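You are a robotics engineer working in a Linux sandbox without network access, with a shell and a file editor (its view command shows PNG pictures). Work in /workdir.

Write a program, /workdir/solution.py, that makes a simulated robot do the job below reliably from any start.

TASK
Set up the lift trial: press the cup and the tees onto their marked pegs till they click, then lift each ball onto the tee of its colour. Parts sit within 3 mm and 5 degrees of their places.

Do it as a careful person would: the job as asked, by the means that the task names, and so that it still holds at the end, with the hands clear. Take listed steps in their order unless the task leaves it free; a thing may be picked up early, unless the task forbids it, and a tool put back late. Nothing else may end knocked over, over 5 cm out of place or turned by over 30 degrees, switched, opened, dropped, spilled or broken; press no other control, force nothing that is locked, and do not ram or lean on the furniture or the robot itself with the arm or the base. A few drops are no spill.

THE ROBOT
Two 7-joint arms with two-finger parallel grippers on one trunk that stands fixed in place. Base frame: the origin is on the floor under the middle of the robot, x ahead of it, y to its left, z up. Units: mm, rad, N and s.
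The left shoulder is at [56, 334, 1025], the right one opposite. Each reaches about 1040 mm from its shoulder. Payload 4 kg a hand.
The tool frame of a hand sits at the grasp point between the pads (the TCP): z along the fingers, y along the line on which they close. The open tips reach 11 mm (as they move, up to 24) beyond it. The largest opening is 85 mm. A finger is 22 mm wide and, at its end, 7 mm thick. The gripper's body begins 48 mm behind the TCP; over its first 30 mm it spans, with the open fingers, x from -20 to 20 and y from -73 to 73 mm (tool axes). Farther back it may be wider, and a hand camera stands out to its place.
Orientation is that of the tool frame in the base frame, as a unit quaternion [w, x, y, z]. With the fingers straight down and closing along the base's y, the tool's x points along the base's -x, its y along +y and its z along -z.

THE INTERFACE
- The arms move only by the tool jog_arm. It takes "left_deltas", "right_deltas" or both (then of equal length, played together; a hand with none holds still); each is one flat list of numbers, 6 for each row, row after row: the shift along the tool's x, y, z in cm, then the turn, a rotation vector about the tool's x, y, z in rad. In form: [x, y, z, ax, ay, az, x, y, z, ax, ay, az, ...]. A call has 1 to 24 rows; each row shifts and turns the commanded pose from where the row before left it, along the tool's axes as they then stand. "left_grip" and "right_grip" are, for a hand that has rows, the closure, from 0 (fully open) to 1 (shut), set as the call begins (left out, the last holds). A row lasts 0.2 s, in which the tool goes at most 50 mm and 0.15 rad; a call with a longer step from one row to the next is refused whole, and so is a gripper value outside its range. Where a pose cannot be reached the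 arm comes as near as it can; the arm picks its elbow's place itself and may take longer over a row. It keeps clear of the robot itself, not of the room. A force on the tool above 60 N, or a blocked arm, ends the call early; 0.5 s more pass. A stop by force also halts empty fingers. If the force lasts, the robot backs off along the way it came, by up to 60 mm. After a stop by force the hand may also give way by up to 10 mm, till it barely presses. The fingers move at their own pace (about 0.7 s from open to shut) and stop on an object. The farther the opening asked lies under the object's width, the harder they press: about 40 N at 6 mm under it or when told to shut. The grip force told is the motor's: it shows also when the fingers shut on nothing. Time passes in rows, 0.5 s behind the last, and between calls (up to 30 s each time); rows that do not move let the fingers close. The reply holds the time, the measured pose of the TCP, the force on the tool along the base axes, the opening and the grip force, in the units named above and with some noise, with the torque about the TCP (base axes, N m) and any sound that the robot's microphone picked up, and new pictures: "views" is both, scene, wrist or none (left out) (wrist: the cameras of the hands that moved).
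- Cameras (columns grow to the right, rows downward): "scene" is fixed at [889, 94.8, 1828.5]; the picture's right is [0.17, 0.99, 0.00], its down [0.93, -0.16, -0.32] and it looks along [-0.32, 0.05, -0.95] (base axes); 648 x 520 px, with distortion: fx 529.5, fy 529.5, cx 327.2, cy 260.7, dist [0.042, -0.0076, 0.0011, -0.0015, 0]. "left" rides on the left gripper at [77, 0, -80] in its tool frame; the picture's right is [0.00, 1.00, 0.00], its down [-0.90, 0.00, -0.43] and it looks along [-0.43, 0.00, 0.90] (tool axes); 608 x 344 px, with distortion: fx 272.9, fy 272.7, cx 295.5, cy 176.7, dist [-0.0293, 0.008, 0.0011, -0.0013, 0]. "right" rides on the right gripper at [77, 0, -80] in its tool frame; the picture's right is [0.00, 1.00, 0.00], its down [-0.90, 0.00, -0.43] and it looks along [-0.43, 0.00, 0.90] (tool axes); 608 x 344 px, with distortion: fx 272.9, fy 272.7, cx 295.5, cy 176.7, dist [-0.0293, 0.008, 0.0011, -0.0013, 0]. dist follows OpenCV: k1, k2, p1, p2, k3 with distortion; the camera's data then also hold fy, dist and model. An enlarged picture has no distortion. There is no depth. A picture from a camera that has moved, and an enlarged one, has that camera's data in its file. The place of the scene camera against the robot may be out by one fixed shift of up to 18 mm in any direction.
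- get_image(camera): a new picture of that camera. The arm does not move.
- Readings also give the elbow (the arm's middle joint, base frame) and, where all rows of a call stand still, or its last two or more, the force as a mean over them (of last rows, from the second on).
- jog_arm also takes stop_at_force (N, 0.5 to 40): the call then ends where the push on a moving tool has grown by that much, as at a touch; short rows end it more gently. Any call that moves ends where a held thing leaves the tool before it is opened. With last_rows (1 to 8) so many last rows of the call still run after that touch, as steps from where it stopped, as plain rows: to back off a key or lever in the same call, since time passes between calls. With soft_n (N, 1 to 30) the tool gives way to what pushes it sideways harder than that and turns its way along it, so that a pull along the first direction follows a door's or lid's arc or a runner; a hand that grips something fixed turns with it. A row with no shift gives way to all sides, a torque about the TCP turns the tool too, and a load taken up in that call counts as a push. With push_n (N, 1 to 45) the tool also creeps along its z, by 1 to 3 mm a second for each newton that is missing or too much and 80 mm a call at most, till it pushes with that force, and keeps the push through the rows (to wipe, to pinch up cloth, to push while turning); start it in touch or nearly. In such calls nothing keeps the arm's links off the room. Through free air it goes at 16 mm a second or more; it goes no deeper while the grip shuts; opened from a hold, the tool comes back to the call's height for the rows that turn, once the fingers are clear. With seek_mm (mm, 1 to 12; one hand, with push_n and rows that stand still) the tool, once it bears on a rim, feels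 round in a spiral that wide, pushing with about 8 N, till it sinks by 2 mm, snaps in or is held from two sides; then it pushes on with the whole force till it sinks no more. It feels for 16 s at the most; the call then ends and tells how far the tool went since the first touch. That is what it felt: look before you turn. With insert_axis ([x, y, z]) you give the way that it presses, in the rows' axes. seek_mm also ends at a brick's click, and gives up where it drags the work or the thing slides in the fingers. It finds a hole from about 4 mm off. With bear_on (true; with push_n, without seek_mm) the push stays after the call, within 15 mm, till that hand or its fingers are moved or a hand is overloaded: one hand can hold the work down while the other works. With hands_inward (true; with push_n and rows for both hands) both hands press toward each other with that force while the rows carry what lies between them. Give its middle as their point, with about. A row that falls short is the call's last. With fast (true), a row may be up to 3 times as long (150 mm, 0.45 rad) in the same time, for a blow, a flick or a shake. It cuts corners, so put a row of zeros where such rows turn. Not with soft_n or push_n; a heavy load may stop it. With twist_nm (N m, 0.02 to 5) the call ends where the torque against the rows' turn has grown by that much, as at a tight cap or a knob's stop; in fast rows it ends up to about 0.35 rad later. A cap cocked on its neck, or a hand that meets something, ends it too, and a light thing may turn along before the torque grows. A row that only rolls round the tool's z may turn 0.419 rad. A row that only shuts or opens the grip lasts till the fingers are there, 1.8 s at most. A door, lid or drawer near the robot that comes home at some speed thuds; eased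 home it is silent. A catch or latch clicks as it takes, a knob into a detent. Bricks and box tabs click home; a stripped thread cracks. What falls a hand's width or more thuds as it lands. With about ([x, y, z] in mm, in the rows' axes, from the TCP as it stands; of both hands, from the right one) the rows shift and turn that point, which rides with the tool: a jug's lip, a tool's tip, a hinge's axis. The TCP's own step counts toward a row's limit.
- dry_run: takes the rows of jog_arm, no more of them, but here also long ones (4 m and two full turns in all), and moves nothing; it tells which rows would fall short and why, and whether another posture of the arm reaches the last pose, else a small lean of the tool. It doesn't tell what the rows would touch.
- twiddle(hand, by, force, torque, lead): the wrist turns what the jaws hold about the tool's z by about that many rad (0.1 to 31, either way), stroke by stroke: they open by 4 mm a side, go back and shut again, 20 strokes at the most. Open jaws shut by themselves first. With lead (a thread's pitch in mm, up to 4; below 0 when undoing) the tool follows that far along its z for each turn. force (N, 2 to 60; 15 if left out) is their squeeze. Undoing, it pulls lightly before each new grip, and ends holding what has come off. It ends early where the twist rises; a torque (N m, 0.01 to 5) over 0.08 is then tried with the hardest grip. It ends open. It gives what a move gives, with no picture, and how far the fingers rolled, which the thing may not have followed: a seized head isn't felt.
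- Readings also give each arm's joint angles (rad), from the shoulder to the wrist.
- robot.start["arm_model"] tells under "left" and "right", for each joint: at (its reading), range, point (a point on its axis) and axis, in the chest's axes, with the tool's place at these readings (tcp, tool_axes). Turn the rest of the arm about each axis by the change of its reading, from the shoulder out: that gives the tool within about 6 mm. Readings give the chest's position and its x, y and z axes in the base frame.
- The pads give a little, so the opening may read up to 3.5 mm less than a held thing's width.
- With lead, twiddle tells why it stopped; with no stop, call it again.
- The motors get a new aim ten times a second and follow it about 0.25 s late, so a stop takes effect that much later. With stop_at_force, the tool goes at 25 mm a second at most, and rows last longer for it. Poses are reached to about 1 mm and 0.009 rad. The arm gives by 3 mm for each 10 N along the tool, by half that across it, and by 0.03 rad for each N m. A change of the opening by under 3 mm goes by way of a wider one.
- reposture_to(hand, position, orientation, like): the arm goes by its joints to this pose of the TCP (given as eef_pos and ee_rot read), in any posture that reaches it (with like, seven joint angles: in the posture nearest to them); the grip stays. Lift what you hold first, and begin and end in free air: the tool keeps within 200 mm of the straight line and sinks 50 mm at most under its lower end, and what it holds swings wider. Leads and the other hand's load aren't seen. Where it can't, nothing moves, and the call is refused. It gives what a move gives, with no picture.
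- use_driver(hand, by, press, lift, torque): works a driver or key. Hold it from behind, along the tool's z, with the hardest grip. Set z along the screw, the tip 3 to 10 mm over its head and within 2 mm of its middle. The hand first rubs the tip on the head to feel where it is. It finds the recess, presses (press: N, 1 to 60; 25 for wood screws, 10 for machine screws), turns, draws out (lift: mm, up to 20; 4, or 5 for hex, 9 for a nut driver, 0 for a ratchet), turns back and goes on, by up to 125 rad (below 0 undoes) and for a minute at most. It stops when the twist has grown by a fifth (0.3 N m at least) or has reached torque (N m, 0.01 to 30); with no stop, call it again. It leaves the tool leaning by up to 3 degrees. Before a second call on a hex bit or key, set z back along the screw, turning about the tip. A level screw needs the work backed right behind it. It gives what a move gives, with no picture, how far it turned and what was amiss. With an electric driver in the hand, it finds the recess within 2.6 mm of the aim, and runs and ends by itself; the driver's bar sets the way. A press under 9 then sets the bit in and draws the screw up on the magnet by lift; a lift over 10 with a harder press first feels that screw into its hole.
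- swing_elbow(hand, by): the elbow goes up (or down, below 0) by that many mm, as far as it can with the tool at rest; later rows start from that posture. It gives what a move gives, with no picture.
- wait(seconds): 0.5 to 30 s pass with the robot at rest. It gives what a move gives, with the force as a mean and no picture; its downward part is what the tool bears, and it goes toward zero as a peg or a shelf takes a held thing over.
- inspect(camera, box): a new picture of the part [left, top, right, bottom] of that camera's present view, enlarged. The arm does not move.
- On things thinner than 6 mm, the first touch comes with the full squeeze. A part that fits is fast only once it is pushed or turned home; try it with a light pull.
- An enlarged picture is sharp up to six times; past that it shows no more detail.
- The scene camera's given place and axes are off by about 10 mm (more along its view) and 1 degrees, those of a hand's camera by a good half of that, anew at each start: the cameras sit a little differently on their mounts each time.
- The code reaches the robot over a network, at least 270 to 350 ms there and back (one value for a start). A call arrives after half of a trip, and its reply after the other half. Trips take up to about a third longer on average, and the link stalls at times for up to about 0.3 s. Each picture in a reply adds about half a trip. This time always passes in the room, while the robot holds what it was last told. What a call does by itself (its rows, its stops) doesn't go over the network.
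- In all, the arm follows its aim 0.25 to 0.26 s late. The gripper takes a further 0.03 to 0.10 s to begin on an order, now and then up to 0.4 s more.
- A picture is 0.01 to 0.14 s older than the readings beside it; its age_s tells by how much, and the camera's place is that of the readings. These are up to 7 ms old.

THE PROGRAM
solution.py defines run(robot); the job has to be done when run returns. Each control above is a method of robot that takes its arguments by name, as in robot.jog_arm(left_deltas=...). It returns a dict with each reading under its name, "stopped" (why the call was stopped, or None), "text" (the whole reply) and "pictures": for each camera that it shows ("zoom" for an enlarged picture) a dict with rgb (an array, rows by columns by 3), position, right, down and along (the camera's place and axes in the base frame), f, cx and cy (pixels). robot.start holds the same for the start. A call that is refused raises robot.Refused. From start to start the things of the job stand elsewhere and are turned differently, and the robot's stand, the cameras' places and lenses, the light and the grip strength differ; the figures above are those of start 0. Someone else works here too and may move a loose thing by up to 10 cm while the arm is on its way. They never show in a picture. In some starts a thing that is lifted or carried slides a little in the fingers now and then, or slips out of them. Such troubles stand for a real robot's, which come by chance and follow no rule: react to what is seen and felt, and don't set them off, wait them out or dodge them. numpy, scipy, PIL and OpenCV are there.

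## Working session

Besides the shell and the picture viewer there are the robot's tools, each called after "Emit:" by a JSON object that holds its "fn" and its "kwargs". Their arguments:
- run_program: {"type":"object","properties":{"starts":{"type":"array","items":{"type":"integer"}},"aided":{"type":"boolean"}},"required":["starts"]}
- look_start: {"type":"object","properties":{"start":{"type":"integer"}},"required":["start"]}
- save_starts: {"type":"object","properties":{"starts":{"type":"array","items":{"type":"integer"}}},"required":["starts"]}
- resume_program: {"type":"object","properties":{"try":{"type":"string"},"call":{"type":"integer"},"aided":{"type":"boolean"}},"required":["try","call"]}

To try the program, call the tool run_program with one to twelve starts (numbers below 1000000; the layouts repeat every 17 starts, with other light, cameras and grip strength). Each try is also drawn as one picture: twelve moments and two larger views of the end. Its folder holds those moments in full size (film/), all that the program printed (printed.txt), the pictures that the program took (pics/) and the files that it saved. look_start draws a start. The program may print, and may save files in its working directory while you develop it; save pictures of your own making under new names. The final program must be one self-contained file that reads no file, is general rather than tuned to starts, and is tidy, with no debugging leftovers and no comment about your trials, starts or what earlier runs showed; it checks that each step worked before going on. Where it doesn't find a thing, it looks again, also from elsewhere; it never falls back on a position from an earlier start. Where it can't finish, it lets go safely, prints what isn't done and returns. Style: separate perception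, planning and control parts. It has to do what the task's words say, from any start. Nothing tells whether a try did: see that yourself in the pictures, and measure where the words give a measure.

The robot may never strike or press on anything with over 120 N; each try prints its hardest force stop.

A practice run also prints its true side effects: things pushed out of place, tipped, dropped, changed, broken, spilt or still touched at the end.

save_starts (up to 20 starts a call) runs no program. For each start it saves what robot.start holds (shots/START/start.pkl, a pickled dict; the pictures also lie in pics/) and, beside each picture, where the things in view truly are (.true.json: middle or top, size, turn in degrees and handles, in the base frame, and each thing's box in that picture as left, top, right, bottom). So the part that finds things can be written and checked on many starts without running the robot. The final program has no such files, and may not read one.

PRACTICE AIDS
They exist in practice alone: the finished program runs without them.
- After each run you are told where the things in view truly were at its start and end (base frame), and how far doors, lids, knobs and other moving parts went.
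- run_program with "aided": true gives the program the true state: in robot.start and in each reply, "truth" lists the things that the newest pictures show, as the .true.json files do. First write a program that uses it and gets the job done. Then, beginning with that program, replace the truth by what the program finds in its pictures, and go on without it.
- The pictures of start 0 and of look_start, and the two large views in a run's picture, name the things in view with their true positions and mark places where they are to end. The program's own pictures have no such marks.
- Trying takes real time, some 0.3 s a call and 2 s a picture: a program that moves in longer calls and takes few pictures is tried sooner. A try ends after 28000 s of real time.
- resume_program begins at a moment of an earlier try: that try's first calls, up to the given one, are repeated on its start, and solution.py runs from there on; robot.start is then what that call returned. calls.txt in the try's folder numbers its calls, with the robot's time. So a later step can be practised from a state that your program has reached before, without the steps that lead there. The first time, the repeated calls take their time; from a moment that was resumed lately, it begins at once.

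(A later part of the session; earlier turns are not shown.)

```bash
cd /workdir && wc -l src/main.py && sed -n 1,520p src/main.py
```

```text
1553 src/main.py
"""Sets up the lift trial: clicks the cup and the tees onto their pegs, then puts each ball on its tee.

Lengths are in mm and in the robot's base frame unless said otherwise. A pose of a hand is
[x, y, z, heading, tilt]: the fingers close along a level line and lean by the tilt toward the
heading (both in degrees), and the hand's camera is on the heading's side.
"""
import contextlib
import copy
import itertools
import math
from typing import NamedTuple

import cv2
import numpy as np
from numpy.linalg import norm
from scipy import ndimage
from scipy.spatial.transform import Rotation

# ======================================================================================
# The kit
# ======================================================================================

UP = np.array([0.0, 0.0, 1.0])
TEE_HEIGHTS = {"red": 35, "yellow": 60, "green": 85, "blue": 110, "purple": 135}
PEG_PLACES = {"red": 0, "yellow": 58, "green": 116, "blue": 174, "purple": 232, "black": 300}
PEG_HEIGHT = 11.7
DISC_RADIUS = 19
FOOT_HEIGHT = 12
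SEAT_DEPTH = 3.3  # how far a ball sinks into a tee's ring


def unit(vector):
    return vector / norm(vector)


def circle(axis, count=48):
    """Points on the unit circle round an axis."""
    side = unit(np.cross(axis, UP if abs(axis[2]) < 0.9 else (1.0, 0.0, 0.0)))
    angles = np.linspace(0, 2 * math.pi, count, endpoint=False)[:, None]
    return np.cos(angles) * side + np.sin(angles) * np.cross(axis, side)


def level_direction(heading):
    return np.array([math.cos(math.radians(heading)), math.sin(math.radians(heading)), 0.0])


def heading_of(vector):
    return math.degrees(math.atan2(vector[1], vector[0]))


class Body:
    """A rigid thing with an origin and an axis. The origin is None while its place is not known."""

    def __init__(self, name, colour):
        self.name, self.colour = name, colour
        self.origin, self.axis = None, UP
        self.placed = False  # whether it sits where the job wants it
        self.hint = None  # where to look first when it is lost

    def at(self, origin, axis=UP):
        twin = copy.copy(self)
        twin.origin, twin.axis = origin, axis
        return twin

    def moved(self, turn, shift):
        return self.at(turn @ self.origin + shift, turn @ self.axis)

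    def squared(self):
        """A copy of a thing that is given in tool axes, centred and lined up between the pads."""
        return self.at(self.origin * (1, 0, 1), unit(self.axis * (1, 0, 1)))

    def take_place_of(self, twin):
        self.origin, self.axis = twin.origin, twin.axis

    def lose(self):
        self.hint, self.origin, self.placed = self.middle, None, False

    @property
    def lost(self):
        return self.origin is None

    @property
    def upright(self):
        return self.axis[2] > 0.97

    @property
    def on_end(self):
        """Whether it stands, either way up."""
        return abs(self.axis[2]) > 0.97


class Stack(Body):
    """Cylinders (radius, from, to) along the axis; the origin is the middle of the underside."""

    def __init__(self, name, colour, cylinders, grips=()):
        super().__init__(name, colour)
        self.cylinders = cylinders
        self.grips = grips  # level along the axis and width of the places to hold it by, from the top down
        self.height = cylinders[-1][2]
        self.width = 2 * cylinders[-1][0]
        self.radius = max(radius for radius, _, _ in cylinders)

    def flipped(self):
        return self.at(self.origin + self.height * self.axis, -self.axis)

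    @property
    def middle(self):
        return self.origin + self.axis * self.height / 2

    @property
    def foot(self):
        """The point of its support that it rests on."""
        return self.origin if self.upright else np.array([*self.middle[:2], self.surface()[:, 2].min()])

    def solids(self, _eye):
        ring = circle(self.axis)
        return [np.vstack([self.origin + radius * ring + self.axis * end for end in ends])
                for radius, *ends in self.cylinders]

    def surface(self):
        ring = circle(self.axis, 20)
        return np.vstack([self.origin + radius * ring + self.axis * level
                          for radius, low, high in self.cylinders
                          for level in np.linspace(low, high, 2 + int((high - low) / 10))])

    def distance(self, points):
        along = (points - self.origin) @ self.axis
        off = norm(points - self.origin - along[:, None] * self.axis, axis=1)
        return np.min([np.hypot(np.maximum(off - radius, 0), along - np.clip(along, low, high))
                       for radius, low, high in self.cylinders], axis=0)


class Ball(Body):
    """A ball; the origin is its middle."""

    radius = 20.0
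    width = height = 2 * radius
    grips = ((0, width),)

    @property
    def middle(self):
        return self.origin

    @property
    def foot(self):
        return self.origin - self.radius * UP

    def solids(self, eye):
        sight = self.origin - eye
        share = min(self.radius ** 2 / (sight @ sight), 1.0)
        return [self.origin - share * sight + self.radius * math.sqrt(1 - share) * circle(unit(sight))]

    def surface(self):
        ring = circle(UP, 20)
        return np.vstack([self.origin + self.radius * (math.cos(angle) * ring + math.sin(angle) * UP)
                          for angle in np.linspace(-math.pi / 2, math.pi / 2, 11)])

    def distance(self, points):
        return norm(points - self.origin, axis=1) - self.radius


class Plate(Body):
    """A flat block on the table; the origin lies on its top and the axis runs along it."""

    def __init__(self, name, colour, along, across, thickness):
        super().__init__(name, colour)
        self.along, self.across, self.thickness = along, across, thickness

    def point(self, along, across=0.0, up=0.0):
        return self.origin + along * self.axis + across * np.cross(UP, self.axis) + up * UP

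    @property
    def middle(self):
        return self.point(np.mean(self.along))

    def coordinates(self, point):
        return np.array([self.axis, np.cross(UP, self.axis)]) @ (point - self.origin)

    def lies_under(self, point):
        along, across = self.coordinates(point)
        return self.along[0] < along < self.along[1] and self.across[0] < across < self.across[1]

    def in_front(self, point, margin):
        """The place nearest to a point that is alongside the plate, on the robot's side, by a margin or more."""
        along, across = self.coordinates(point)
        low, high = np.add(self.across, (-margin, margin))
        across = min(across, low) if self.coordinates(np.zeros(3))[1] < 0 else max(across, high)
        return self.point(np.clip(along, *np.add(self.along, (-margin, margin))), across)

    def solids(self, _eye):
        corners = itertools.product(self.along, self.across, (-self.thickness, 0))
        return [np.array([self.point(*corner) for corner in corners])]

    def surface(self):
        steps = [np.linspace(low, high, (high - low) // 8) for low, high in (self.along, self.across)]
        return self.point(*(grid.reshape(-1, 1) for grid in np.meshgrid(*steps)))


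class Board(Plate):
    """The trial board; the origin is the foot of the red peg."""

    def __init__(self):
        super().__init__("board", "black", (-35, 335), (-44, 37), 11.3)

    def lose(self):
        self.hint = self.middle

    @property
    def lost(self):
        return self.origin is None or self.hint is not None

    def peg(self, colour):
        return self.point(PEG_PLACES[colour])

    def surface(self):
        pegs = [self.peg(colour) + PEG_HEIGHT * UP + 6 * circle(UP, 8) for colour in PEG_PLACES]
        return np.vstack([super().surface(), *pegs])


def make_tee(colour):
    top = TEE_HEIGHTS[colour]
    cylinders = [(16, 0, FOOT_HEIGHT), (10, FOOT_HEIGHT, top - 7), (14, top - 7, top)]
    stem = [(top / 2, 20)] if top > 50 else []
    return Stack(f"{colour} tee", colour, cylinders, [(top - 3.5, 28), *stem, (FOOT_HEIGHT / 2, 32)])


def make_cup():
    return Stack("cup", "black", [(20, 0, FOOT_HEIGHT), (28, FOOT_HEIGHT, 66)], [(53, 56), (25, 56)])


# ======================================================================================
# Perception: pictures, the outlines of the kit in them, and what is known of the table
# ======================================================================================

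# Middle of the hue, half its range (degrees) and least saturation, with the table taken as white.
HUES = {"red": (358, 14, 0.38), "yellow": (55, 16.5, 0.42), "green": (125, 38, 0.22),
        "blue": (224, 19, 0.32), "purple": (275, 27, 0.25)}
GAMMA = 2.2
BENCH = ((400, 1000), (-650, 650))  # x and y of the part of the room that the hands can serve
USUAL_TABLE_HEIGHT = 730.0  # where the search for the board begins; its height is then measured

# How far a fit is expected to shift (x, y, z) and turn (about x, y, z, in rad) what it fits.
SLIDING = (20, 20, 0, 0, 0, 0.1)
LEVEL = (30, 30, 30, 0, 0, 0.1)
STANDING = (20, 20, 0.3, 0, 0, 0)
LYING = (20, 20, 4, 0.1, 0.1, 0.4)
ROLLING = (20, 20, 10, 0, 0, 0)
IN_HAND = (4, 0.5, 2, 0.005, 0.05, 0.005)
MOUNT_SLACK = (6, 6, 12, 0.01, 0.01, 0.01)

# How far from an outline a fit seeks edges, round after round.
NEAR_REACHES = (10, 7, 4, 3, 2)
FAR_REACHES = (24, 18, 14, *NEAR_REACHES)

GOOD_MATCH, FAIR_MATCH, NO_MATCH = 0.8, 0.55, 0.25  # shares of an outline that lie on edges
CLEARLY_BETTER = 0.03  # the least gain in that share for which a part's ends are taken to be swapped
LEAST_OUTLINE = 14  # points of an outline that must be in view to judge it


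class Camera:
    """What is learnt about one camera: the error of its mount and the colour of the table in it."""

    def __init__(self, name):
        self.name = name
        self.on_hand = name != "scene"
        self.mount = np.zeros(6)  # shift and rotation vector, in the camera's axes
        self.slack = np.array(MOUNT_SLACK) * (1 if self.on_hand else 2)
        self.whites = []

    def nudge(self, change):
        self.mount = self.mount + change

    def learn_white(self, rgb):
        pixels = rgb[::4, ::4].reshape(-1, 3).astype(float)
        high, low = pixels.max(axis=1), pixels.min(axis=1)
        table = (low > 0.64 * high) & (high > 0.7 * np.percentile(high, 97))
        if table.mean() > 0.1 or not self.whites:
            self.whites.append(np.median(pixels[table] if table.any() else pixels, axis=0))
        return np.median(self.whites, axis=0)


def bounds(pixels, margin=0):
    return (pixels.min(axis=0) - margin).tolist() + (pixels.max(axis=0) + margin).tolist()


def profiles(images, pixels, normals, steps):
    """The values of each image at these steps along the normal of each pixel."""
    probes = (pixels[:, None] + normals[:, None] * steps[:, None]).T[::-1]
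    return np.array([ndimage.map_coordinates(image, probes, float, order=1, mode="nearest").T for image in images])


class Patch:
    """The picture of one convex solid: a convex polygon that knows its corners in space."""

    def __init__(self, view, points):
        pixels = view.project(points)
        order = cv2.convexHull(pixels.astype(np.float32), returnPoints=False)[:, 0]
        self.points, self.pixels = points[order], pixels[order]
        sides = np.roll(self.pixels, -1, axis=0) - self.pixels
        self.lengths = np.maximum(norm(sides, axis=1), 1e-9)
        self.normals = sides[:, ::-1] * (1, -1) / self.lengths[:, None]
        self.offsets = (self.normals * self.pixels).sum(axis=1)
        self.box = bounds(pixels)
        self.range = norm(points.mean(axis=0) - view.eye)
        self.top = points[:, 2].max()

    def overlaps(self, box):
        return self.box[0] < box[2] and box[0] < self.box[2] and self.box[1] < box[3] and box[1] < self.box[3]

    def covers(self, pixels, margin):
        return (pixels @ self.normals.T - self.offsets).max(axis=1) < margin

    def rim(self):
        """Points in space that lie two pixels apart round the patch, and the normals there."""
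        ends = np.cumsum(self.lengths)
        marks = np.linspace(0, ends[-1], int(np.clip(ends[-1] / 2, 8, 400)), endpoint=False)
        side = np.searchsorted(ends, marks, side="right")
        to_go = ((ends[side] - marks) / self.lengths[side])[:, None]
        points = to_go * self.points[side] + (1 - to_go) * np.roll(self.points, -1, axis=0)[side]
        return points, self.normals[side]


class View:
    """One picture, with its camera's geometry and the parts of the robot that may be in it."""

    def __init__(self, picture, camera, robot_solids):
        self.camera, self.robot_solids = camera, robot_solids
        self.told_eye = np.array(picture["position"], float)
        told_axes = np.column_stack([picture["right"], picture["down"], picture["along"]])
        self.told_axes = Rotation.from_matrix(told_axes).as_matrix()
        self.focal = np.array([picture["f"], picture.get("fy", picture["f"])], float)
        self.centre = np.array([picture["cx"], picture["cy"]], float)
        self.distortion = np.array(picture.get("dist", np.zeros(5)), float)
        self.size = np.array(picture["rgb"].shape[1::-1])
        balanced = (picture["rgb"] / camera.learn_white(picture["rgb"])).astype(np.float32)
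        hsv = cv2.cvtColor(cv2.GaussianBlur(balanced, (0, 0), 0.6), cv2.COLOR_RGB2HSV)
        self.hue, self.saturation, self.value = cv2.split(hsv)
        self.light = cv2.split(cv2.GaussianBlur(balanced ** GAMMA, (0, 0), 0.6))
        self.layers, self.known_patches = {}, {}

    # Geometry

    @property
    def eye(self):
        return self.told_eye + self.told_axes @ self.camera.mount[:3]

    @property
    def axes(self):
        return self.told_axes @ cv2.Rodrigues(self.camera.mount[3:])[0]

    def depth(self, points):
        return (points - self.eye) @ self.axes[:, 2]

    def project(self, points):
        local = (points - self.eye) @ self.axes
        flat = local[:, :2] / np.maximum(local[:, 2:], 1.0)
        k1, k2, p1, p2, k3 = self.distortion
        x, y = np.clip(flat, -1.5, 1.5).T
        r2 = x * x + y * y
        skew = np.column_stack([2 * p1 * x * y + p2 * (r2 + 2 * x * x), 2 * p2 * x * y + p1 * (r2 + 2 * y * y)])
        return (flat * (1 + r2 * (k1 + r2 * (k2 + r2 * k3)))[:, None] + skew) * self.focal + self.centre

    def cast(self, pixels, height):
        """Where the rays through these pixels meet the level plane at that height."""
        flat = ((pixels - self.centre) / self.focal).reshape(-1, 1, 2)
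        flat = cv2.undistortPoints(flat, np.eye(3), self.distortion)[:, 0]
        rays = np.column_stack([flat, np.ones(len(flat))]) @ self.axes.T
        return self.eye + rays * (height - self.eye[2]) / np.minimum(rays[:, 2:], -0.05)

    def shows(self, pixels, border=3):
        return ((pixels > border) & (pixels < self.size - 1 - border)).all(axis=1)

    def patches(self, body=None):
        """The patches of a body, or of the robot if none is given."""
        key = (self.camera.mount.tobytes(), body and (body.name, body.origin.tobytes(), body.axis.tobytes()))
        if key not in self.known_patches:
            solids = body.solids(self.eye) if body else self.robot_solids
            self.known_patches[key] = [Patch(self, solid) for solid in solids if self.depth(solid).min() > 5]
        return self.known_patches[key]

    # Colour

    def layer(self, colour):
        """Where the picture has this colour (0 or 1), and how strong the colour is there."""
        if colour not in self.layers:
            if colour == "black":
                dark = self.value < np.clip(0.72 * cv2.dilate(self.value, np.ones((11, 11))), 0.45, 0.7)
                member = dark & ((self.saturation < 0.35) | (self.value < 0.15))
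                tone = -np.minimum(self.value, 1.0)
            else:
                middle, spread, least = HUES[colour]
                near = abs((self.hue - middle + 180) % 360 - 180) < spread
                member = near & (self.saturation > least) & (self.value > 0.1)
                tone = near * self.saturation * self.value
            self.layers[colour] = member.astype(np.uint8), tone
        return self.layers[colour]

    def blobs(self, colour, least_width, height, others):
        """The pixels of each blot of a colour on the bench that the known bodies do not explain."""
        mask = self.layer(colour)[0].copy()
        alike = [patch for other in others if other.colour == colour for patch in self.patches(other)]
        for patch in alike + (self.patches() if colour == "black" else []):
            cv2.fillConvexPoly(mask, np.clip(patch.pixels, -5000, 5000).round().astype(np.int32), 0)
        span = max(3, round(0.4 * least_width * self.focal[0] / max(self.eye[2] - height, 100)))
        mask = cv2.morphologyEx(mask, cv2.MORPH_OPEN, cv2.getStructuringElement(cv2.MORPH_ELLIPSE, (span, span)))
        count, labels, stats, centres = cv2.connectedComponentsWithStats(mask)
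        return [np.argwhere(labels == label)[:, ::-1].astype(float) for label in range(1, count)
                if stats[label, cv2.CC_STAT_AREA] > 2 * span ** 2
                and on_bench(self.cast(centres[label], height)[0])]

    def coloured(self, body):
        """Whether the picture has the body's colour, for those points of its surface that fall in it."""
        pixels = self.project(body.surface()[::3])
        columns, rows = pixels[self.shows(pixels)].round().astype(int).T
        return self.layer(body.colour)[0][rows, columns]

    def is_bare(self, points):
        pixels = self.project(points)
        columns, rows = pixels.round().astype(int).T
        return self.shows(pixels).all() and ((self.value[rows, columns] > 0.55)
                                             & (self.saturation[rows, columns] < 0.25)).all()

    # Outlines

    def outline(self, body):
        """Points in space that make up the body's outline, with the outward normals in the picture."""
        patches = self.patches(body)
        points, normals = [np.empty((0, 3))], [np.empty((0, 2))]
        for patch in (patch for patch in patches if patch.overlaps((0, 0, *self.size))):
            rim, outward = patch.rim()
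            pixels = self.project(rim)
            keep = self.shows(pixels)
            for other in patches:
                if other is not patch:
                    keep &= ~other.covers(pixels, 0.5)
            points.append(rim[keep])
            normals.append(outward[keep])
        return np.vstack(points), np.vstack(normals)

    def hides(self, body, points, pixels, others):
        """Which of the body's points are behind something, or in front of something of its own colour."""
        hidden = ~self.shows(pixels)
        box, ranges = bounds(pixels, 3), norm(points - self.eye, axis=1)
        for patch in self.patches():
            if patch.overlaps(box):
                hidden |= patch.covers(pixels, 3)
        for other in others:
            for patch in self.patches(other):
                if patch.overlaps(box):
                    in_front = (patch.range < ranges) & (patch.top > points[:, 2] + 1)
                    hidden |= patch.covers(pixels, 2) & (in_front | (other.colour == body.colour))
        return hidden

    def edges(self, body, others, reach):
        """The outline's points that are in view, their normals, and how many pixels farther out the
        picture has an edge of the body's colour (NaN where there is none within reach, in mm)."""
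        points, normals = self.outline(body)
        if len(points):
            seen = ~self.hides(body, points, self.project(points), others)
            points, normals = points[seen], normals[seen]
        if not len(points):
            return points, normals, np.empty(0)
        pixels = self.project(points)
        span = max(3.0, reach * self.scale(points).mean())
        steps = np.arange(-span - 2.5, span + 2.75, 0.5)
        member, tone = profiles(self.layer(body.colour), pixels, normals, steps)
        fall = -ndimage.gaussian_filter1d(tone, 1.5, order=1)[:, 5:-5]
        fall *= (member[:, :-10] > 0.5) & (member[:, 10:] < 0.5)
        offsets = steps[5 + np.argmax(fall / (1 + (steps[5:-5] / span) ** 2), axis=1)]
        offsets += self.to_steepest(pixels + normals * offsets[:, None], normals)
        false = self.hides(body, points, pixels + normals * offsets[:, None], others)
        return points, normals, np.where((fall.max(axis=1) > 0) & ~false, offsets, np.nan)

    def to_steepest(self, pixels, normals):
        """How far it is from pixels near an edge, along the normals, to where the light changes most."""
        steps = np.arange(-3, 3.25, 0.5)
        light = profiles(self.light, pixels, normals, steps)
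        contrast = light[..., -3] - light[..., 2]
        slope = np.maximum(ndimage.gaussian_filter1d((light * contrast[..., None]).sum(axis=0), 1, order=1), 1e-9)
        shifts = np.zeros(len(pixels))
        for _ in range(3):
            weights = slope * np.exp(-0.5 * ((steps - shifts[:, None]) / 1.2) ** 2)
            shifts = weights @ steps / weights.sum(axis=1)
        return shifts

    def scale(self, points):
        """Pixels to a millimetre at these points."""
        return self.focal[0] / self.depth(points)

    def pulls(self, points, normals):
        """How many pixels the points go along their normals for each millimetre along the base's axes."""
        local = (points - self.eye) @ self.axes
        nearing = (normals * local[:, :2]).sum(axis=1) / local[:, 2]
        return self.scale(points)[:, None] * np.column_stack([normals, -nearing]) @ self.axes.T


def on_bench(point):
    return all(low < value < high for value, (low, high) in zip(point, BENCH))


class Group:
    """Bodies that a fit moves as one, about a pivot and within a slack along some axes, with any riders."""

    def __init__(self, bodies, slack, pivot, axes=np.eye(3), riders=()):
        self.bodies, self.slack, self.pivot, self.axes, self.riders = bodies, slack, pivot, axes, riders

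    def nudge(self, change):
        turn, pivot = cv2.Rodrigues(self.axes @ change[3:])[0], self.pivot + self.axes @ change[:3]
        for body in (*self.bodies, *self.riders):
            body.take_place_of(body.moved(turn, pivot - turn @ self.pivot))
        self.pivot = pivot


def loose_group(thing, turning=True):
    """A loose thing with the freedom that it has on what is under it."""
    slack = ROLLING if isinstance(thing, Ball) else LYING if turning and not thing.on_end else STANDING
    return Group([thing], slack, thing.middle)


def wrench(levers, pulls, axes):
```

```bash
cd /workdir && sed -n 520,1050p src/main.py
```

```text
def wrench(levers, pulls, axes):
    return np.hstack([pulls @ axes, np.cross(levers, pulls) @ axes])


def robust_step(slopes, misses, total, width):
    """The least-squares step that makes up the misses, heeds little those far beyond the width, and keeps
    the total of all steps small."""
    step, weights = np.zeros_like(total), np.ones_like(misses)
    for _ in range(6):
        weighted = slopes.T * weights
        step = np.linalg.solve(weighted @ slopes + np.eye(len(total)), weighted @ misses - total)
        weights = 1 / (1 + ((misses - slopes @ step) / width) ** 2)
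    return step


class World:
    """What is known about the board and the things of the job, and how pictures bring it up to date."""

    def __init__(self):
        self.board = Board()
        self.rest = Plate("ball rest", "wood", (-85, 85), (-54, 54), 14)
        self.discs = [Stack(f"{colour} disc", colour, [(DISC_RADIUS, 0, 0)]) for colour in TEE_HEIGHTS]
        self.tees = {colour: make_tee(colour) for colour in TEE_HEIGHTS}
        self.parts = [make_cup(), *self.tees.values()]
        self.balls = [Ball(f"{colour} ball", colour) for colour in TEE_HEIGHTS]
        self.things = self.balls + self.parts
        self.table = USUAL_TABLE_HEIGHT
        self.overview = None  # a scene picture with the arms out of the way
        self.snags = []  # where fingertips have met something unforeseen

    # What is where

    def goal(self, thing):
        """Where the thing's foot belongs."""
        rise = TEE_HEIGHTS[thing.colour] - SEAT_DEPTH if isinstance(thing, Ball) else 0
        return self.board.peg(thing.colour) + rise * UP

    def at_goal(self, thing):
        return thing.at(self.goal(thing) + (thing.radius * UP if isinstance(thing, Ball) else 0))

    def is_at_goal(self, thing, within=4):
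        return thing.upright and norm(thing.foot - self.goal(thing)) < within

    def goal_is_free(self, thing):
        room = self.at_goal(thing)
        return all(room.distance(other.surface()).min() > 1 for other in self.things
                   if other is not thing and not other.lost and not other.placed)

    def floor(self, point):
        return self.board.origin[2] if self.board.lies_under(point) else self.table

    def others(self, body):
        return [other for other in (self.board, *self.discs, *self.things)
                if other.origin is not None and other.name != body.name]

    def obstacles(self, thing):
        """Points on all that a hand has to keep clear of while it handles a thing."""
        bodies = [body for body in self.others(thing) if body not in self.discs]
        if not self.rest.lost and not self.rest.lies_under(thing.middle):
            bodies.append(self.rest)
        return np.vstack([body.surface() for body in bodies] + self.snags)

    def marks(self):
        """The coloured bodies that move with the board."""
        return self.discs + [thing for thing in self.things if thing.placed and thing.colour != "black"]

    def put_board(self, origin, axis):
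        self.board.origin, self.board.axis = origin, axis
        self.table = origin[2] - self.board.thickness
        for disc in self.discs:
            disc.origin = self.board.peg(disc.colour)
        for thing in self.things:
            if thing.placed:
                thing.take_place_of(self.at_goal(thing))

    def put_rest(self):
        """Places the ball rest under the balls, if they lie in their two rows."""
        spots = np.array([ball.origin[:2] for ball in self.balls if not ball.lost], np.float32).reshape(-1, 2)
        if len(spots) == len(self.balls):
            middle, sides, turn = cv2.minAreaRect(spots)
            if max(sides) < self.rest.along[1] - self.rest.along[0]:
                self.rest.origin = np.array([*middle, self.table + self.rest.thickness])
                self.rest.axis = level_direction(turn + 90 * (sides[0] < sides[1]))

    def free_spots(self, near, radius):
        """Bare places on the table, the nearest first."""
        steps = np.arange(-270, 271, 30)
        spots = [np.array([near[0] + dx, near[1] + dy, self.table]) for dx in steps for dy in steps]
        pattern = np.vstack([share * radius * circle(UP, 12) for share in (0.3, 0.65, 1)])
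        spots = [spot for spot in spots if on_bench(spot) and self.overview.is_bare(spot + pattern)]
        return sorted(spots, key=lambda spot: norm(spot - near))

    # Fitting outlines to edges

    def match(self, bodies, views, lenience=1.0):
        """The share of the bodies' visible outline that lies on edges; None if too little is in view."""
        shares = []
        for body, view in itertools.product(bodies, views):
            points, _, offsets = view.edges(body, self.others(body), 3 * lenience)
            tolerance = lenience * (1 + 0.7 * view.scale(points))
            shares.extend(np.nan_to_num(np.exp(-0.5 * (offsets / tolerance) ** 2)))
        return np.mean(shares) if len(shares) >= LEAST_OUTLINE else None

    def fit(self, groups, views, cameras=(), reaches=NEAR_REACHES):
        """Moves the groups, and corrects the mounts of the cameras given, till the outlines lie on the edges."""
        movers = [*groups, *cameras]
        slack = np.concatenate([mover.slack for mover in movers])
        total = np.concatenate([np.zeros(6 * len(groups)), *(camera.mount / camera.slack for camera in cameras)])
        for reach in reaches:
            slopes, misses = [], []
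            for group, view in itertools.product(groups, views):
                for body in group.bodies:
                    points, normals, offsets = view.edges(body, self.others(body), reach)
                    hit = np.isfinite(offsets)
                    pulls = view.pulls(points[hit], normals[hit])
                    slope = np.zeros((hit.sum(), len(movers), 6))
                    slope[:, movers.index(group)] = wrench(points[hit] - group.pivot, pulls, group.axes)
                    if view.camera in cameras:
                        slope[:, movers.index(view.camera)] = -wrench(points[hit] - view.eye, pulls, view.axes)
                    slopes.append(slope.reshape(-1, len(slack)) * slack)
                    misses.append(offsets[hit])
            step = robust_step(np.vstack(slopes), np.concatenate(misses), total, 0.4 * reach)
            total += step
            for mover, change in zip(movers, (step * slack).reshape(-1, 6)):
                mover.nudge(change)

    def settled(self, thing, views, turning=True):
        """A copy of a loose thing, fitted to the pictures; a lying one may be kept from turning."""
        twin = copy.copy(thing)
        if thing.on_end and not isinstance(thing, Ball):
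            level = self.floor(thing.middle) + (0 if thing.upright else thing.height)
            twin = thing.at(np.append(thing.middle[:2], level), np.sign(thing.axis[2]) * UP)
        self.fit([loose_group(twin, turning)], views)
        return twin.at(twin.origin + max(self.table - twin.foot[2], 0) * UP, twin.axis)

    # The board

    def spot_board(self, view):
        """A rough place of the board from a row of coloured blots at the pegs' spacing, or None."""
        spots = []
        for colour in TEE_HEIGHTS:
            height = self.table + self.board.thickness + self.tees[colour].placed * TEE_HEIGHTS[colour] / 2
            spots += [(PEG_PLACES[colour], view.cast(blob.mean(axis=0), height)[0, :2])
                      for blob in view.blobs(colour, 20, height, [])]
        best, best_votes = None, 3.0
        for (place_a, spot_a), (place_b, spot_b) in itertools.combinations(spots, 2):
            if place_a != place_b and abs(norm(spot_b - spot_a) / (place_b - place_a) - 1) < 0.15:
                axis = unit(spot_b - spot_a)
                origin = (spot_a + spot_b - (place_a + place_b) * axis) / 2
                votes = sum(1 / (1 + (norm(origin + place * axis - spot) / 10) ** 4) for place, spot in spots)
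                if votes > best_votes:
                    origin = np.append(origin, self.table + self.board.thickness)
                    best, best_votes = self.board.at(origin, np.append(axis, 0)), votes
        return best

    def fit_board(self, views, slack=SLIDING, cameras=(), groups=(), reaches=NEAR_REACHES):
        board = Group(self.marks(), slack, self.board.middle, riders=[self.board])
        self.fit([board, *groups], views, cameras, reaches)
        self.put_board(self.board.origin, self.board.axis)

    def find_board(self, views, slack=SLIDING, cameras=()):
        """Finds the board anew; tells whether that worked, and leaves the old place if not."""
        before = self.board.origin, self.board.axis
        for board in filter(None, map(self.spot_board, views)):
            self.put_board(board.origin, board.axis)
            self.fit_board(views, slack, cameras, reaches=FAR_REACHES)
            if (self.match(self.marks(), views) or 0) > FAIR_MATCH:
                return True
            for camera in cameras:
                camera.mount = np.zeros(6)
        if before[0] is not None:
            self.put_board(*before)
        return False

    def check_board(self, views):
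        """Finds the board again if the pictures show that it has moved; it is lost if that fails."""
        share = self.match(self.marks(), views, 2)
        if share is None and not self.board.lost:
            return
        if (share or 0) > FAIR_MATCH or self.find_board(views):
            self.board.hint = None
        elif (share or 0) < NO_MATCH:
            self.board.lose()

    def calibrate(self, hand_views, scene_view):
        """Finds the board and the things, and corrects all cameras' mounts by them; tells whether that worked."""
        for camera, views in itertools.groupby(hand_views, lambda view: view.camera):
            if not self.find_board(list(views), LEVEL, [camera]):
                return False
        self.fit_board(hand_views, LEVEL)
        if (self.match(self.discs, hand_views) or 0) < GOOD_MATCH:
            return False
        views, self.overview = [*hand_views, scene_view], scene_view
        board = self.spot_board(scene_view)
        if board:
            scene_view.camera.mount[:3] += scene_view.told_axes.T @ (self.board.middle - board.middle)
        self.fit_board(views, LEVEL, [scene_view.camera], reaches=FAR_REACHES)
        self.update(views)
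        groups = [loose_group(thing) for thing in self.things if not thing.lost]
        self.fit_board(views, LEVEL, [scene_view.camera], groups)
        self.put_rest()
        return True

    # The loose things

    def guesses(self, thing, views, lying):
        """Rough places of a thing: one for each blot of its colour, or several if it may be lying."""
        rise = thing.radius if lying else thing.height / 2
        for view in views:
            for blob in view.blobs(thing.colour, 0.7 * thing.width, self.table + rise, self.others(thing)):
                floor = self.floor(view.cast(blob.mean(axis=0), self.table + rise)[0])
                spots = view.cast(blob[::len(blob) // 300 + 1], floor + rise)
                middle = spots.mean(axis=0)
                if isinstance(thing, Ball):
                    yield thing.at(view.cast(blob.mean(axis=0), floor + rise + 7)[0])
                elif not lying:
                    yield thing.at(middle - rise * UP)
                else:
                    long_way = heading_of(np.linalg.svd(spots - middle, full_matrices=False)[2][0])
                    squat = thing.height < 3 * thing.radius
                    for turn, slope in itertools.product(range(0, 360, 45 if squat else 180), (0, 0.7)[:1 + squat]):
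                        axis = unit(level_direction(long_way + turn) + slope * UP)
                        yield thing.at(middle + 8 * slope * UP - axis * thing.height / 2, axis)

    def likely_guesses(self, thing, views, lying):
        """The guesses at which the pictures have the thing's colour, the best matches first."""
        guesses = []
        for guess in [*([] if lying else [self.at_goal(thing)]), *self.guesses(thing, views, lying)]:
            if not any(norm(guess.middle - other.middle) < 5 and guess.axis @ other.axis > 0.99 for other in guesses):
                shares = [hits.mean() for hits in (view.coloured(guess) for view in views) if len(hits)]
                if shares and np.percentile(shares, 70) > 0.35:
                    guesses.append(guess)
        guesses.sort(key=lambda guess: -(self.match([guess], views, 4) or 0))
        return [thing] * (not thing.lost and thing.on_end != lying) + guesses

    def right_way_round(self, thing, views):
        """A fitted thing as it is, or with its ends swapped if that suits the pictures clearly better."""
        if isinstance(thing, Ball):
            return thing
        twin = self.settled(thing.flipped(), views)
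        gain = (self.match([twin], views) or 0) - (self.match([thing], views) or 0)
        return twin if gain > CLEARLY_BETTER else thing

    def best_place(self, thing, views):
        """The best match for a thing in the pictures: its share, and a copy of the thing at that place."""
        def share(twin):
            return self.match([twin], views) or 0

        best = (0, None)
        for lying in (False,) if isinstance(thing, Ball) else (False, True):
            guesses = self.likely_guesses(thing, views, lying)[:10 if lying else 4]
            if guesses:
                twin = self.right_way_round(max((self.settled(guess, views) for guess in guesses), key=share), views)
                best = max(best, (share(twin), twin), key=lambda pair: pair[0])
            if best[0] > GOOD_MATCH:
                break
        return best

    def search(self, thing, views):
        """Looks for a thing all over the pictures; tells whether it was found. What only one picture shows,
        far from the thing's last place, is kept as a hint."""
        share, twin = self.best_place(thing, views)
        if share < FAIR_MATCH:
            return False
        witnesses = sum((self.match([twin], [view]) or 0) > FAIR_MATCH for view in views)
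        if witnesses < 2 and (thing.lost or norm(twin.middle - thing.middle) > 130):
            thing.hint = twin.middle
            return False
        thing.placed = (thing.placed or isinstance(thing, Ball)) and self.is_at_goal(twin, within=15)
        thing.take_place_of(self.at_goal(thing) if thing.placed else twin)
        return True

    def update(self, views, held=None):
        """Checks all that is known against new pictures, and finds again what has moved."""
        self.check_board(views)
        for thing in self.things:
            if self.board.lost or thing is held:
                continue
            if thing.lost:
                self.search(thing, views)
                continue
            share = self.match([thing], views, 2)
            if share is None or share > FAIR_MATCH or self.search(thing, views):
                continue
            clicked = thing.placed and not isinstance(thing, Ball)
            if share < NO_MATCH and not clicked:
                thing.lose()

    def refine(self, thing, views, turning):
        """Measures a loose thing closely; tells whether it is there."""
        twin = self.settled(thing, views, turning)
        if turning:
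            twin = self.right_way_round(twin, views)
        seen = (self.match([twin], views) or 0) > FAIR_MATCH
        if seen:
            thing.take_place_of(twin)
        return seen

    def refine_held(self, thing, view, grasp_point, tool_axes):
        """Measures how a thing sits in the fingers; tells whether it could be made out."""
        twin = copy.copy(thing)
        slack = IN_HAND[:3] + (0, 0, 0) if isinstance(thing, Ball) else IN_HAND
        self.fit([Group([twin], slack, grasp_point, tool_axes)], [view])
        seen = (self.match([twin], [view]) or 0) > FAIR_MATCH
        if seen:
            thing.take_place_of(twin)
        return seen


# ======================================================================================
# Planning: poses and routes that are in reach and keep clear of things
# ======================================================================================

WRIST_SETBACK = 309  # from the wrist's joint to the grasp point
ARM_SPAN = (350, 715)  # from the shoulder to the wrist's joint
CAMERA_PLACE = np.array([77.0, 0.0, -80.0])
CAMERA_SIGHT = np.array([-0.43, 0.0, 0.90])
WORK_TILT = 30
UPRIGHT_TILTS = (10, 72)  # the tilts at which a hand may stand a thing up
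TRAVEL_HEIGHT = 228  # over the table: the fingers pass over a ball on the tallest tee
HOVER = 50  # over a grasp: the fingers are above the thing
FINGER_WIDTH, FINGERTIP_MARGIN = 22, 2.5
SPARE_OPENING = 13
LEAST_CLEARANCE, AMPLE_CLEARANCE = 1.5, 10


def make_pose(position, heading, tilt):
    return np.array([*position, heading, tilt], float)


def raised(pose, rise):
    return pose + (0, 0, rise, 0, 0)


def tool_axes(pose):
    ahead, tilt = level_direction(pose[3]), math.radians(pose[4])
    return np.column_stack([math.cos(tilt) * ahead + math.sin(tilt) * UP, (ahead[1], -ahead[0], 0),
                            math.sin(tilt) * ahead - math.cos(tilt) * UP])


def finger_reach(opening):
    """How far the fingertips stand beyond the grasp point."""
    return np.interp(opening, (28, 40, 56, 70, 85), (24, 22.5, 20, 16, 11))


def hand_boxes(opening):
    """Boxes round the half of a hand that has y > 0, in tool axes: lower and upper bounds of x, y and z."""
    pad, tip = opening / 2, finger_reach(opening)
    return np.array([(-11, 11, pad, pad + 7, tip - 6, tip),
                     (-11, 11, pad, pad + 14, tip - 37, tip - 6),
                     (-19, 19, pad, pad + 20, tip - 50, tip - 36),
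                     (-14, 14, pad, pad + 34, tip - 60, tip - 42),
                     (-15, 15, pad, pad / 2 + 55, tip - 80, tip - 55),
                     (-20, 20, 0, 71, tip - 104, tip - 72),
                     (-20, 20, 0, 42, -100, -48),
                     (-40, 40, 0, 40, -320, -100),
                     (-59, -35, 0, 22, -121, -81),
                     (35, 98, 0, 18, -125, -79),
                     (30, 82, 0, 52, -180, -135)], float).reshape(-1, 3, 2)


def hand_solids(pose_axes, position, opening):
    corners = [np.array(list(itertools.product(*box))) for box in hand_boxes(opening)]
    return [position + (box * (1, side, 1)) @ pose_axes.T for box in corners for side in (1, -1)]


def within_reach(shoulder, pose):
    """The pose, shifted on its level as far as the arm's length asks."""
    arm = pose[:3] - WRIST_SETBACK * tool_axes(pose)[:, 2] - shoulder
    length = np.clip(norm(arm), *ARM_SPAN)
    wanted = unit(arm[:2]) * math.sqrt(max(length ** 2 - arm[2] ** 2, 0))
    return pose + (*(wanted - arm[:2]), 0, 0, 0)


def in_reach(shoulder, *poses):
    return all(norm(within_reach(shoulder, pose) - pose) < 0.1 for pose in poses)


def between(start, end, step, turn=8.0):
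    """Poses after the start up to the end, at most a step and a turn (degrees) apart."""
    count = math.ceil(max(norm((end - start)[:3]) / step, norm((end - start)[3:]) / turn, 1))
    return [start + (end - start) * (index + 1) / count for index in range(count)]


def crossing(shoulder, start, end, step):
    return [within_reach(shoulder, pose) for pose in between(start, end, step)]


def high_route(shoulder, start, end, table):
    """Up, across above everything, and down."""
    ends = [within_reach(shoulder, raised(pose, max(table + TRAVEL_HEIGHT - pose[2], 0))) for pose in (start, end)]
    return [ends[0], *crossing(shoulder, *ends, 42), end]


def viewpoint(shoulder, target, turn, tilt, table):
    """A pose at travel height whose camera looks at the target, turned that far from the arm's line."""
    pose = make_pose(target, heading_of(target - shoulder) + turn, tilt)
    place, sight = tool_axes(pose) @ CAMERA_PLACE, tool_axes(pose) @ CAMERA_SIGHT
    pose[:3] += sight * (table + TRAVEL_HEIGHT + place[2] - target[2]) / sight[2] - place
    return within_reach(shoulder, pose)


def lean_along(axis, heading):
    """How many degrees an axis leans from upright toward a heading."""
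    return math.degrees(math.atan2(axis @ level_direction(heading), axis[2]))


class Grasp(NamedTuple):
    """A way to take a thing: one of its grips, the height that the fingertips stay above, and the hand's attitude."""

    level: float
    width: float
    floor: float
    heading: float
    tilt: float

    def point(self, thing):
        return thing.origin + self.level * thing.axis

    def pose(self, thing):
        """The pads on the grip, drawn back as far as the fingertips need."""
        pose, tilt = make_pose(self.point(thing), self.heading, self.tilt), math.radians(self.tilt)
        room = pose[2] - self.floor - FINGER_WIDTH / 2 * abs(math.sin(tilt))
        pose[:3] -= max(6, finger_reach(self.width) - room / math.cos(tilt)) * tool_axes(pose)[:, 2]
        return pose


def release_pose(hold, place, heading, lean=0):
    """The pose that puts the foot of a held thing (given in tool axes) on a place, with that lean."""
    tilt = math.degrees(math.atan2(hold.axis[0], -hold.axis[2])) - lean
    return make_pose(place - hold.moved(tool_axes(make_pose(place, heading, tilt)), 0).foot, heading, tilt)


class Planner:
    """Plans the handling of one thing, held where it has a given width, by one arm among all the other things."""

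    def __init__(self, world, shoulder, thing, width):
        self.world, self.shoulder, self.thing, self.width = world, shoulder, thing, width
        self.obstacles = world.obstacles(thing)

    def clearance(self, pose, hold=None):
        """The gap from the hand, and from its load if given, to the nearest thing; 0 if it meets the table."""
        axes, boxes = tool_axes(pose), hand_boxes(self.width + SPARE_OPENING)
        lowest = pose[2] + np.minimum(*(boxes * axes[2, :, None]).T).sum(axis=0).min()
        points = (self.obstacles - pose[:3]) @ axes
        folded = np.column_stack([points[:, 0], abs(points[:, 1]), points[:, 2]])
        folded = folded[folded[:, 1] < 100, None]
        gaps = norm(folded - np.clip(folded, boxes[..., 0], boxes[..., 1]), axis=2)
        gap = min(gaps.min(initial=AMPLE_CLEARANCE + 2), hold.distance(points).min() if hold else math.inf)
        return gap if lowest > self.world.table + LEAST_CLEARANCE else 0

    def merit(self, pose, hold=None):
        """How good a pose is for coming straight down to it and going straight up; None if it won't do."""
        if not in_reach(self.shoulder, pose, raised(pose, HOVER)):
            return None
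        gap = min(self.clearance(raised(pose, rise), hold) for rise in (0, 20, 45, 75, 115))
        turn = abs(pose[3] - heading_of(pose[:3] - self.shoulder))
        return gap - 0.03 * turn if gap > LEAST_CLEARANCE and turn < 150 else None

    def headings(self, place, most_turn=100):
        return heading_of(place - self.shoulder) + np.arange(-most_turn, most_turn + 1, 10)

    def grasps(self, level):
        """The grasps at one level of the thing that are worth trying. A part that stands on its head is taken
        so that it can be laid down; one that lies against the board may be pinched from above the board's top."""
        thing, world = self.thing, self.world
        height = thing.origin[2] + level * thing.axis[2]
        floor = max(height - self.width / 2, world.table) + FINGERTIP_MARGIN
        if thing.upright and not isinstance(thing, Ball):
            floor = thing.origin[2] + FOOT_HEIGHT + FINGERTIP_MARGIN
        if thing.on_end:
            headings, tilts = self.headings(thing.middle), (15, WORK_TILT, 45) if thing.upright else (-35, 55)
        else:
            headings, tilts = heading_of(thing.axis) + np.arange(-360, 361, 180), range(-40, 41, 10)
        grasps = [Grasp(level, self.width, floor, *attitude) for attitude in itertools.product(headings, tilts)]
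        shallow = world.board.origin[2] + FINGERTIP_MARGIN
        if not thing.on_end and floor < shallow < height + 1:
            grasps += [Grasp(level, self.width, shallow, heading, 0) for heading in headings]
        return grasps

    def rated_grasps(self, level):
        """Merits and grasps, the best first: a deep grasp counts for more, as does one that stands the thing up."""
        thing, rated = self.thing, []
        for grasp in self.grasps(level):
            merit = self.merit(grasp.pose(thing))
            if merit is not None:
                final_tilt = grasp.tilt + lean_along(thing.axis, grasp.heading)
                stands = UPRIGHT_TILTS[0] < final_tilt < UPRIGHT_TILTS[1] and level == thing.grips[0][0]
                merit -= 0.2 * abs(final_tilt - WORK_TILT) if stands else 30 + 0.1 * abs(grasp.tilt - WORK_TILT)
                merit -= 3 * max(7 - (grasp.point(thing)[2] - grasp.floor), 0)
                rated.append((merit, grasp))
        return sorted(rated, reverse=True)

    def releases(self, hold, place, lean=0, on_table=False):
        """Poses for putting the held thing on a place, the best first."""
        rated = []
        for heading in self.headings(place, 140 if lean else 100):
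            pose = release_pose(hold, place, heading, lean)
            merit = self.merit(pose, hold if on_table else None) if -45 < pose[4] < UPRIGHT_TILTS[1] else None
            if merit is not None and (not lean or self.can_be_stood_up(hold.moved(tool_axes(pose), pose[:3]))):
                rated.append((merit, pose))
        return [pose for _, pose in sorted(rated, key=lambda pair: -pair[0])]

    def can_be_stood_up(self, lying):
        bearing = heading_of(lying.middle - self.shoulder)
        heading = bearing + (heading_of(lying.axis) - bearing + 180) % 360 - 180
        grasp = Grasp(*lying.grips[0], lying.foot[2] + FINGERTIP_MARGIN, heading, -WORK_TILT)
        return (self.merit(grasp.pose(lying)) or 0) > 3

    def set_downs(self, hold, near):
        """Poses for putting the held thing on bare table: standing, or else lying so that it can be stood up."""
        lying = math.copysign(90, hold.axis[0])
        for lean, radius in ((0, self.thing.radius + 30), (lying, self.thing.height / 2 + 20)):
            for spot in self.world.free_spots(near, radius)[:30]:
                yield from self.releases(hold, spot + 8 * UP, lean, on_table=True)[:1]

    def is_open(self, route, hold):
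        """Whether the hand and its load pass along a route with room to spare."""
        return all(self.clearance(pose, hold) >= AMPLE_CLEARANCE
                   and hold.moved(tool_axes(pose), pose[:3]).foot[2] > self.world.table + 25 for pose in route)

    def stages(self, release):
        """Offsets from the release, the best first, at which the hand's camera shows both the load and the board."""
        far, near = self.thing.radius + 65, 2.6 * self.thing.radius + 5
        stands = ((far, 0), (far, 35), (far, -35), (near, 0), (near, 35), (near, -35), (far, 70), (far, -70))
        return [make_pose(-back * level_direction(release[3] + swing), 0, 0) for back, swing in stands]

    def low_route(self, hold, start, release, stops):
        """Up, across as low as is clear to one of the stops (offsets from the release), on and down; empty if there
        is no such way. It rather keeps to the table in front of the board, where a falling load would not bounce away."""
        corner = self.world.board.in_front(start[:3], self.thing.radius + 15)[:2]
```

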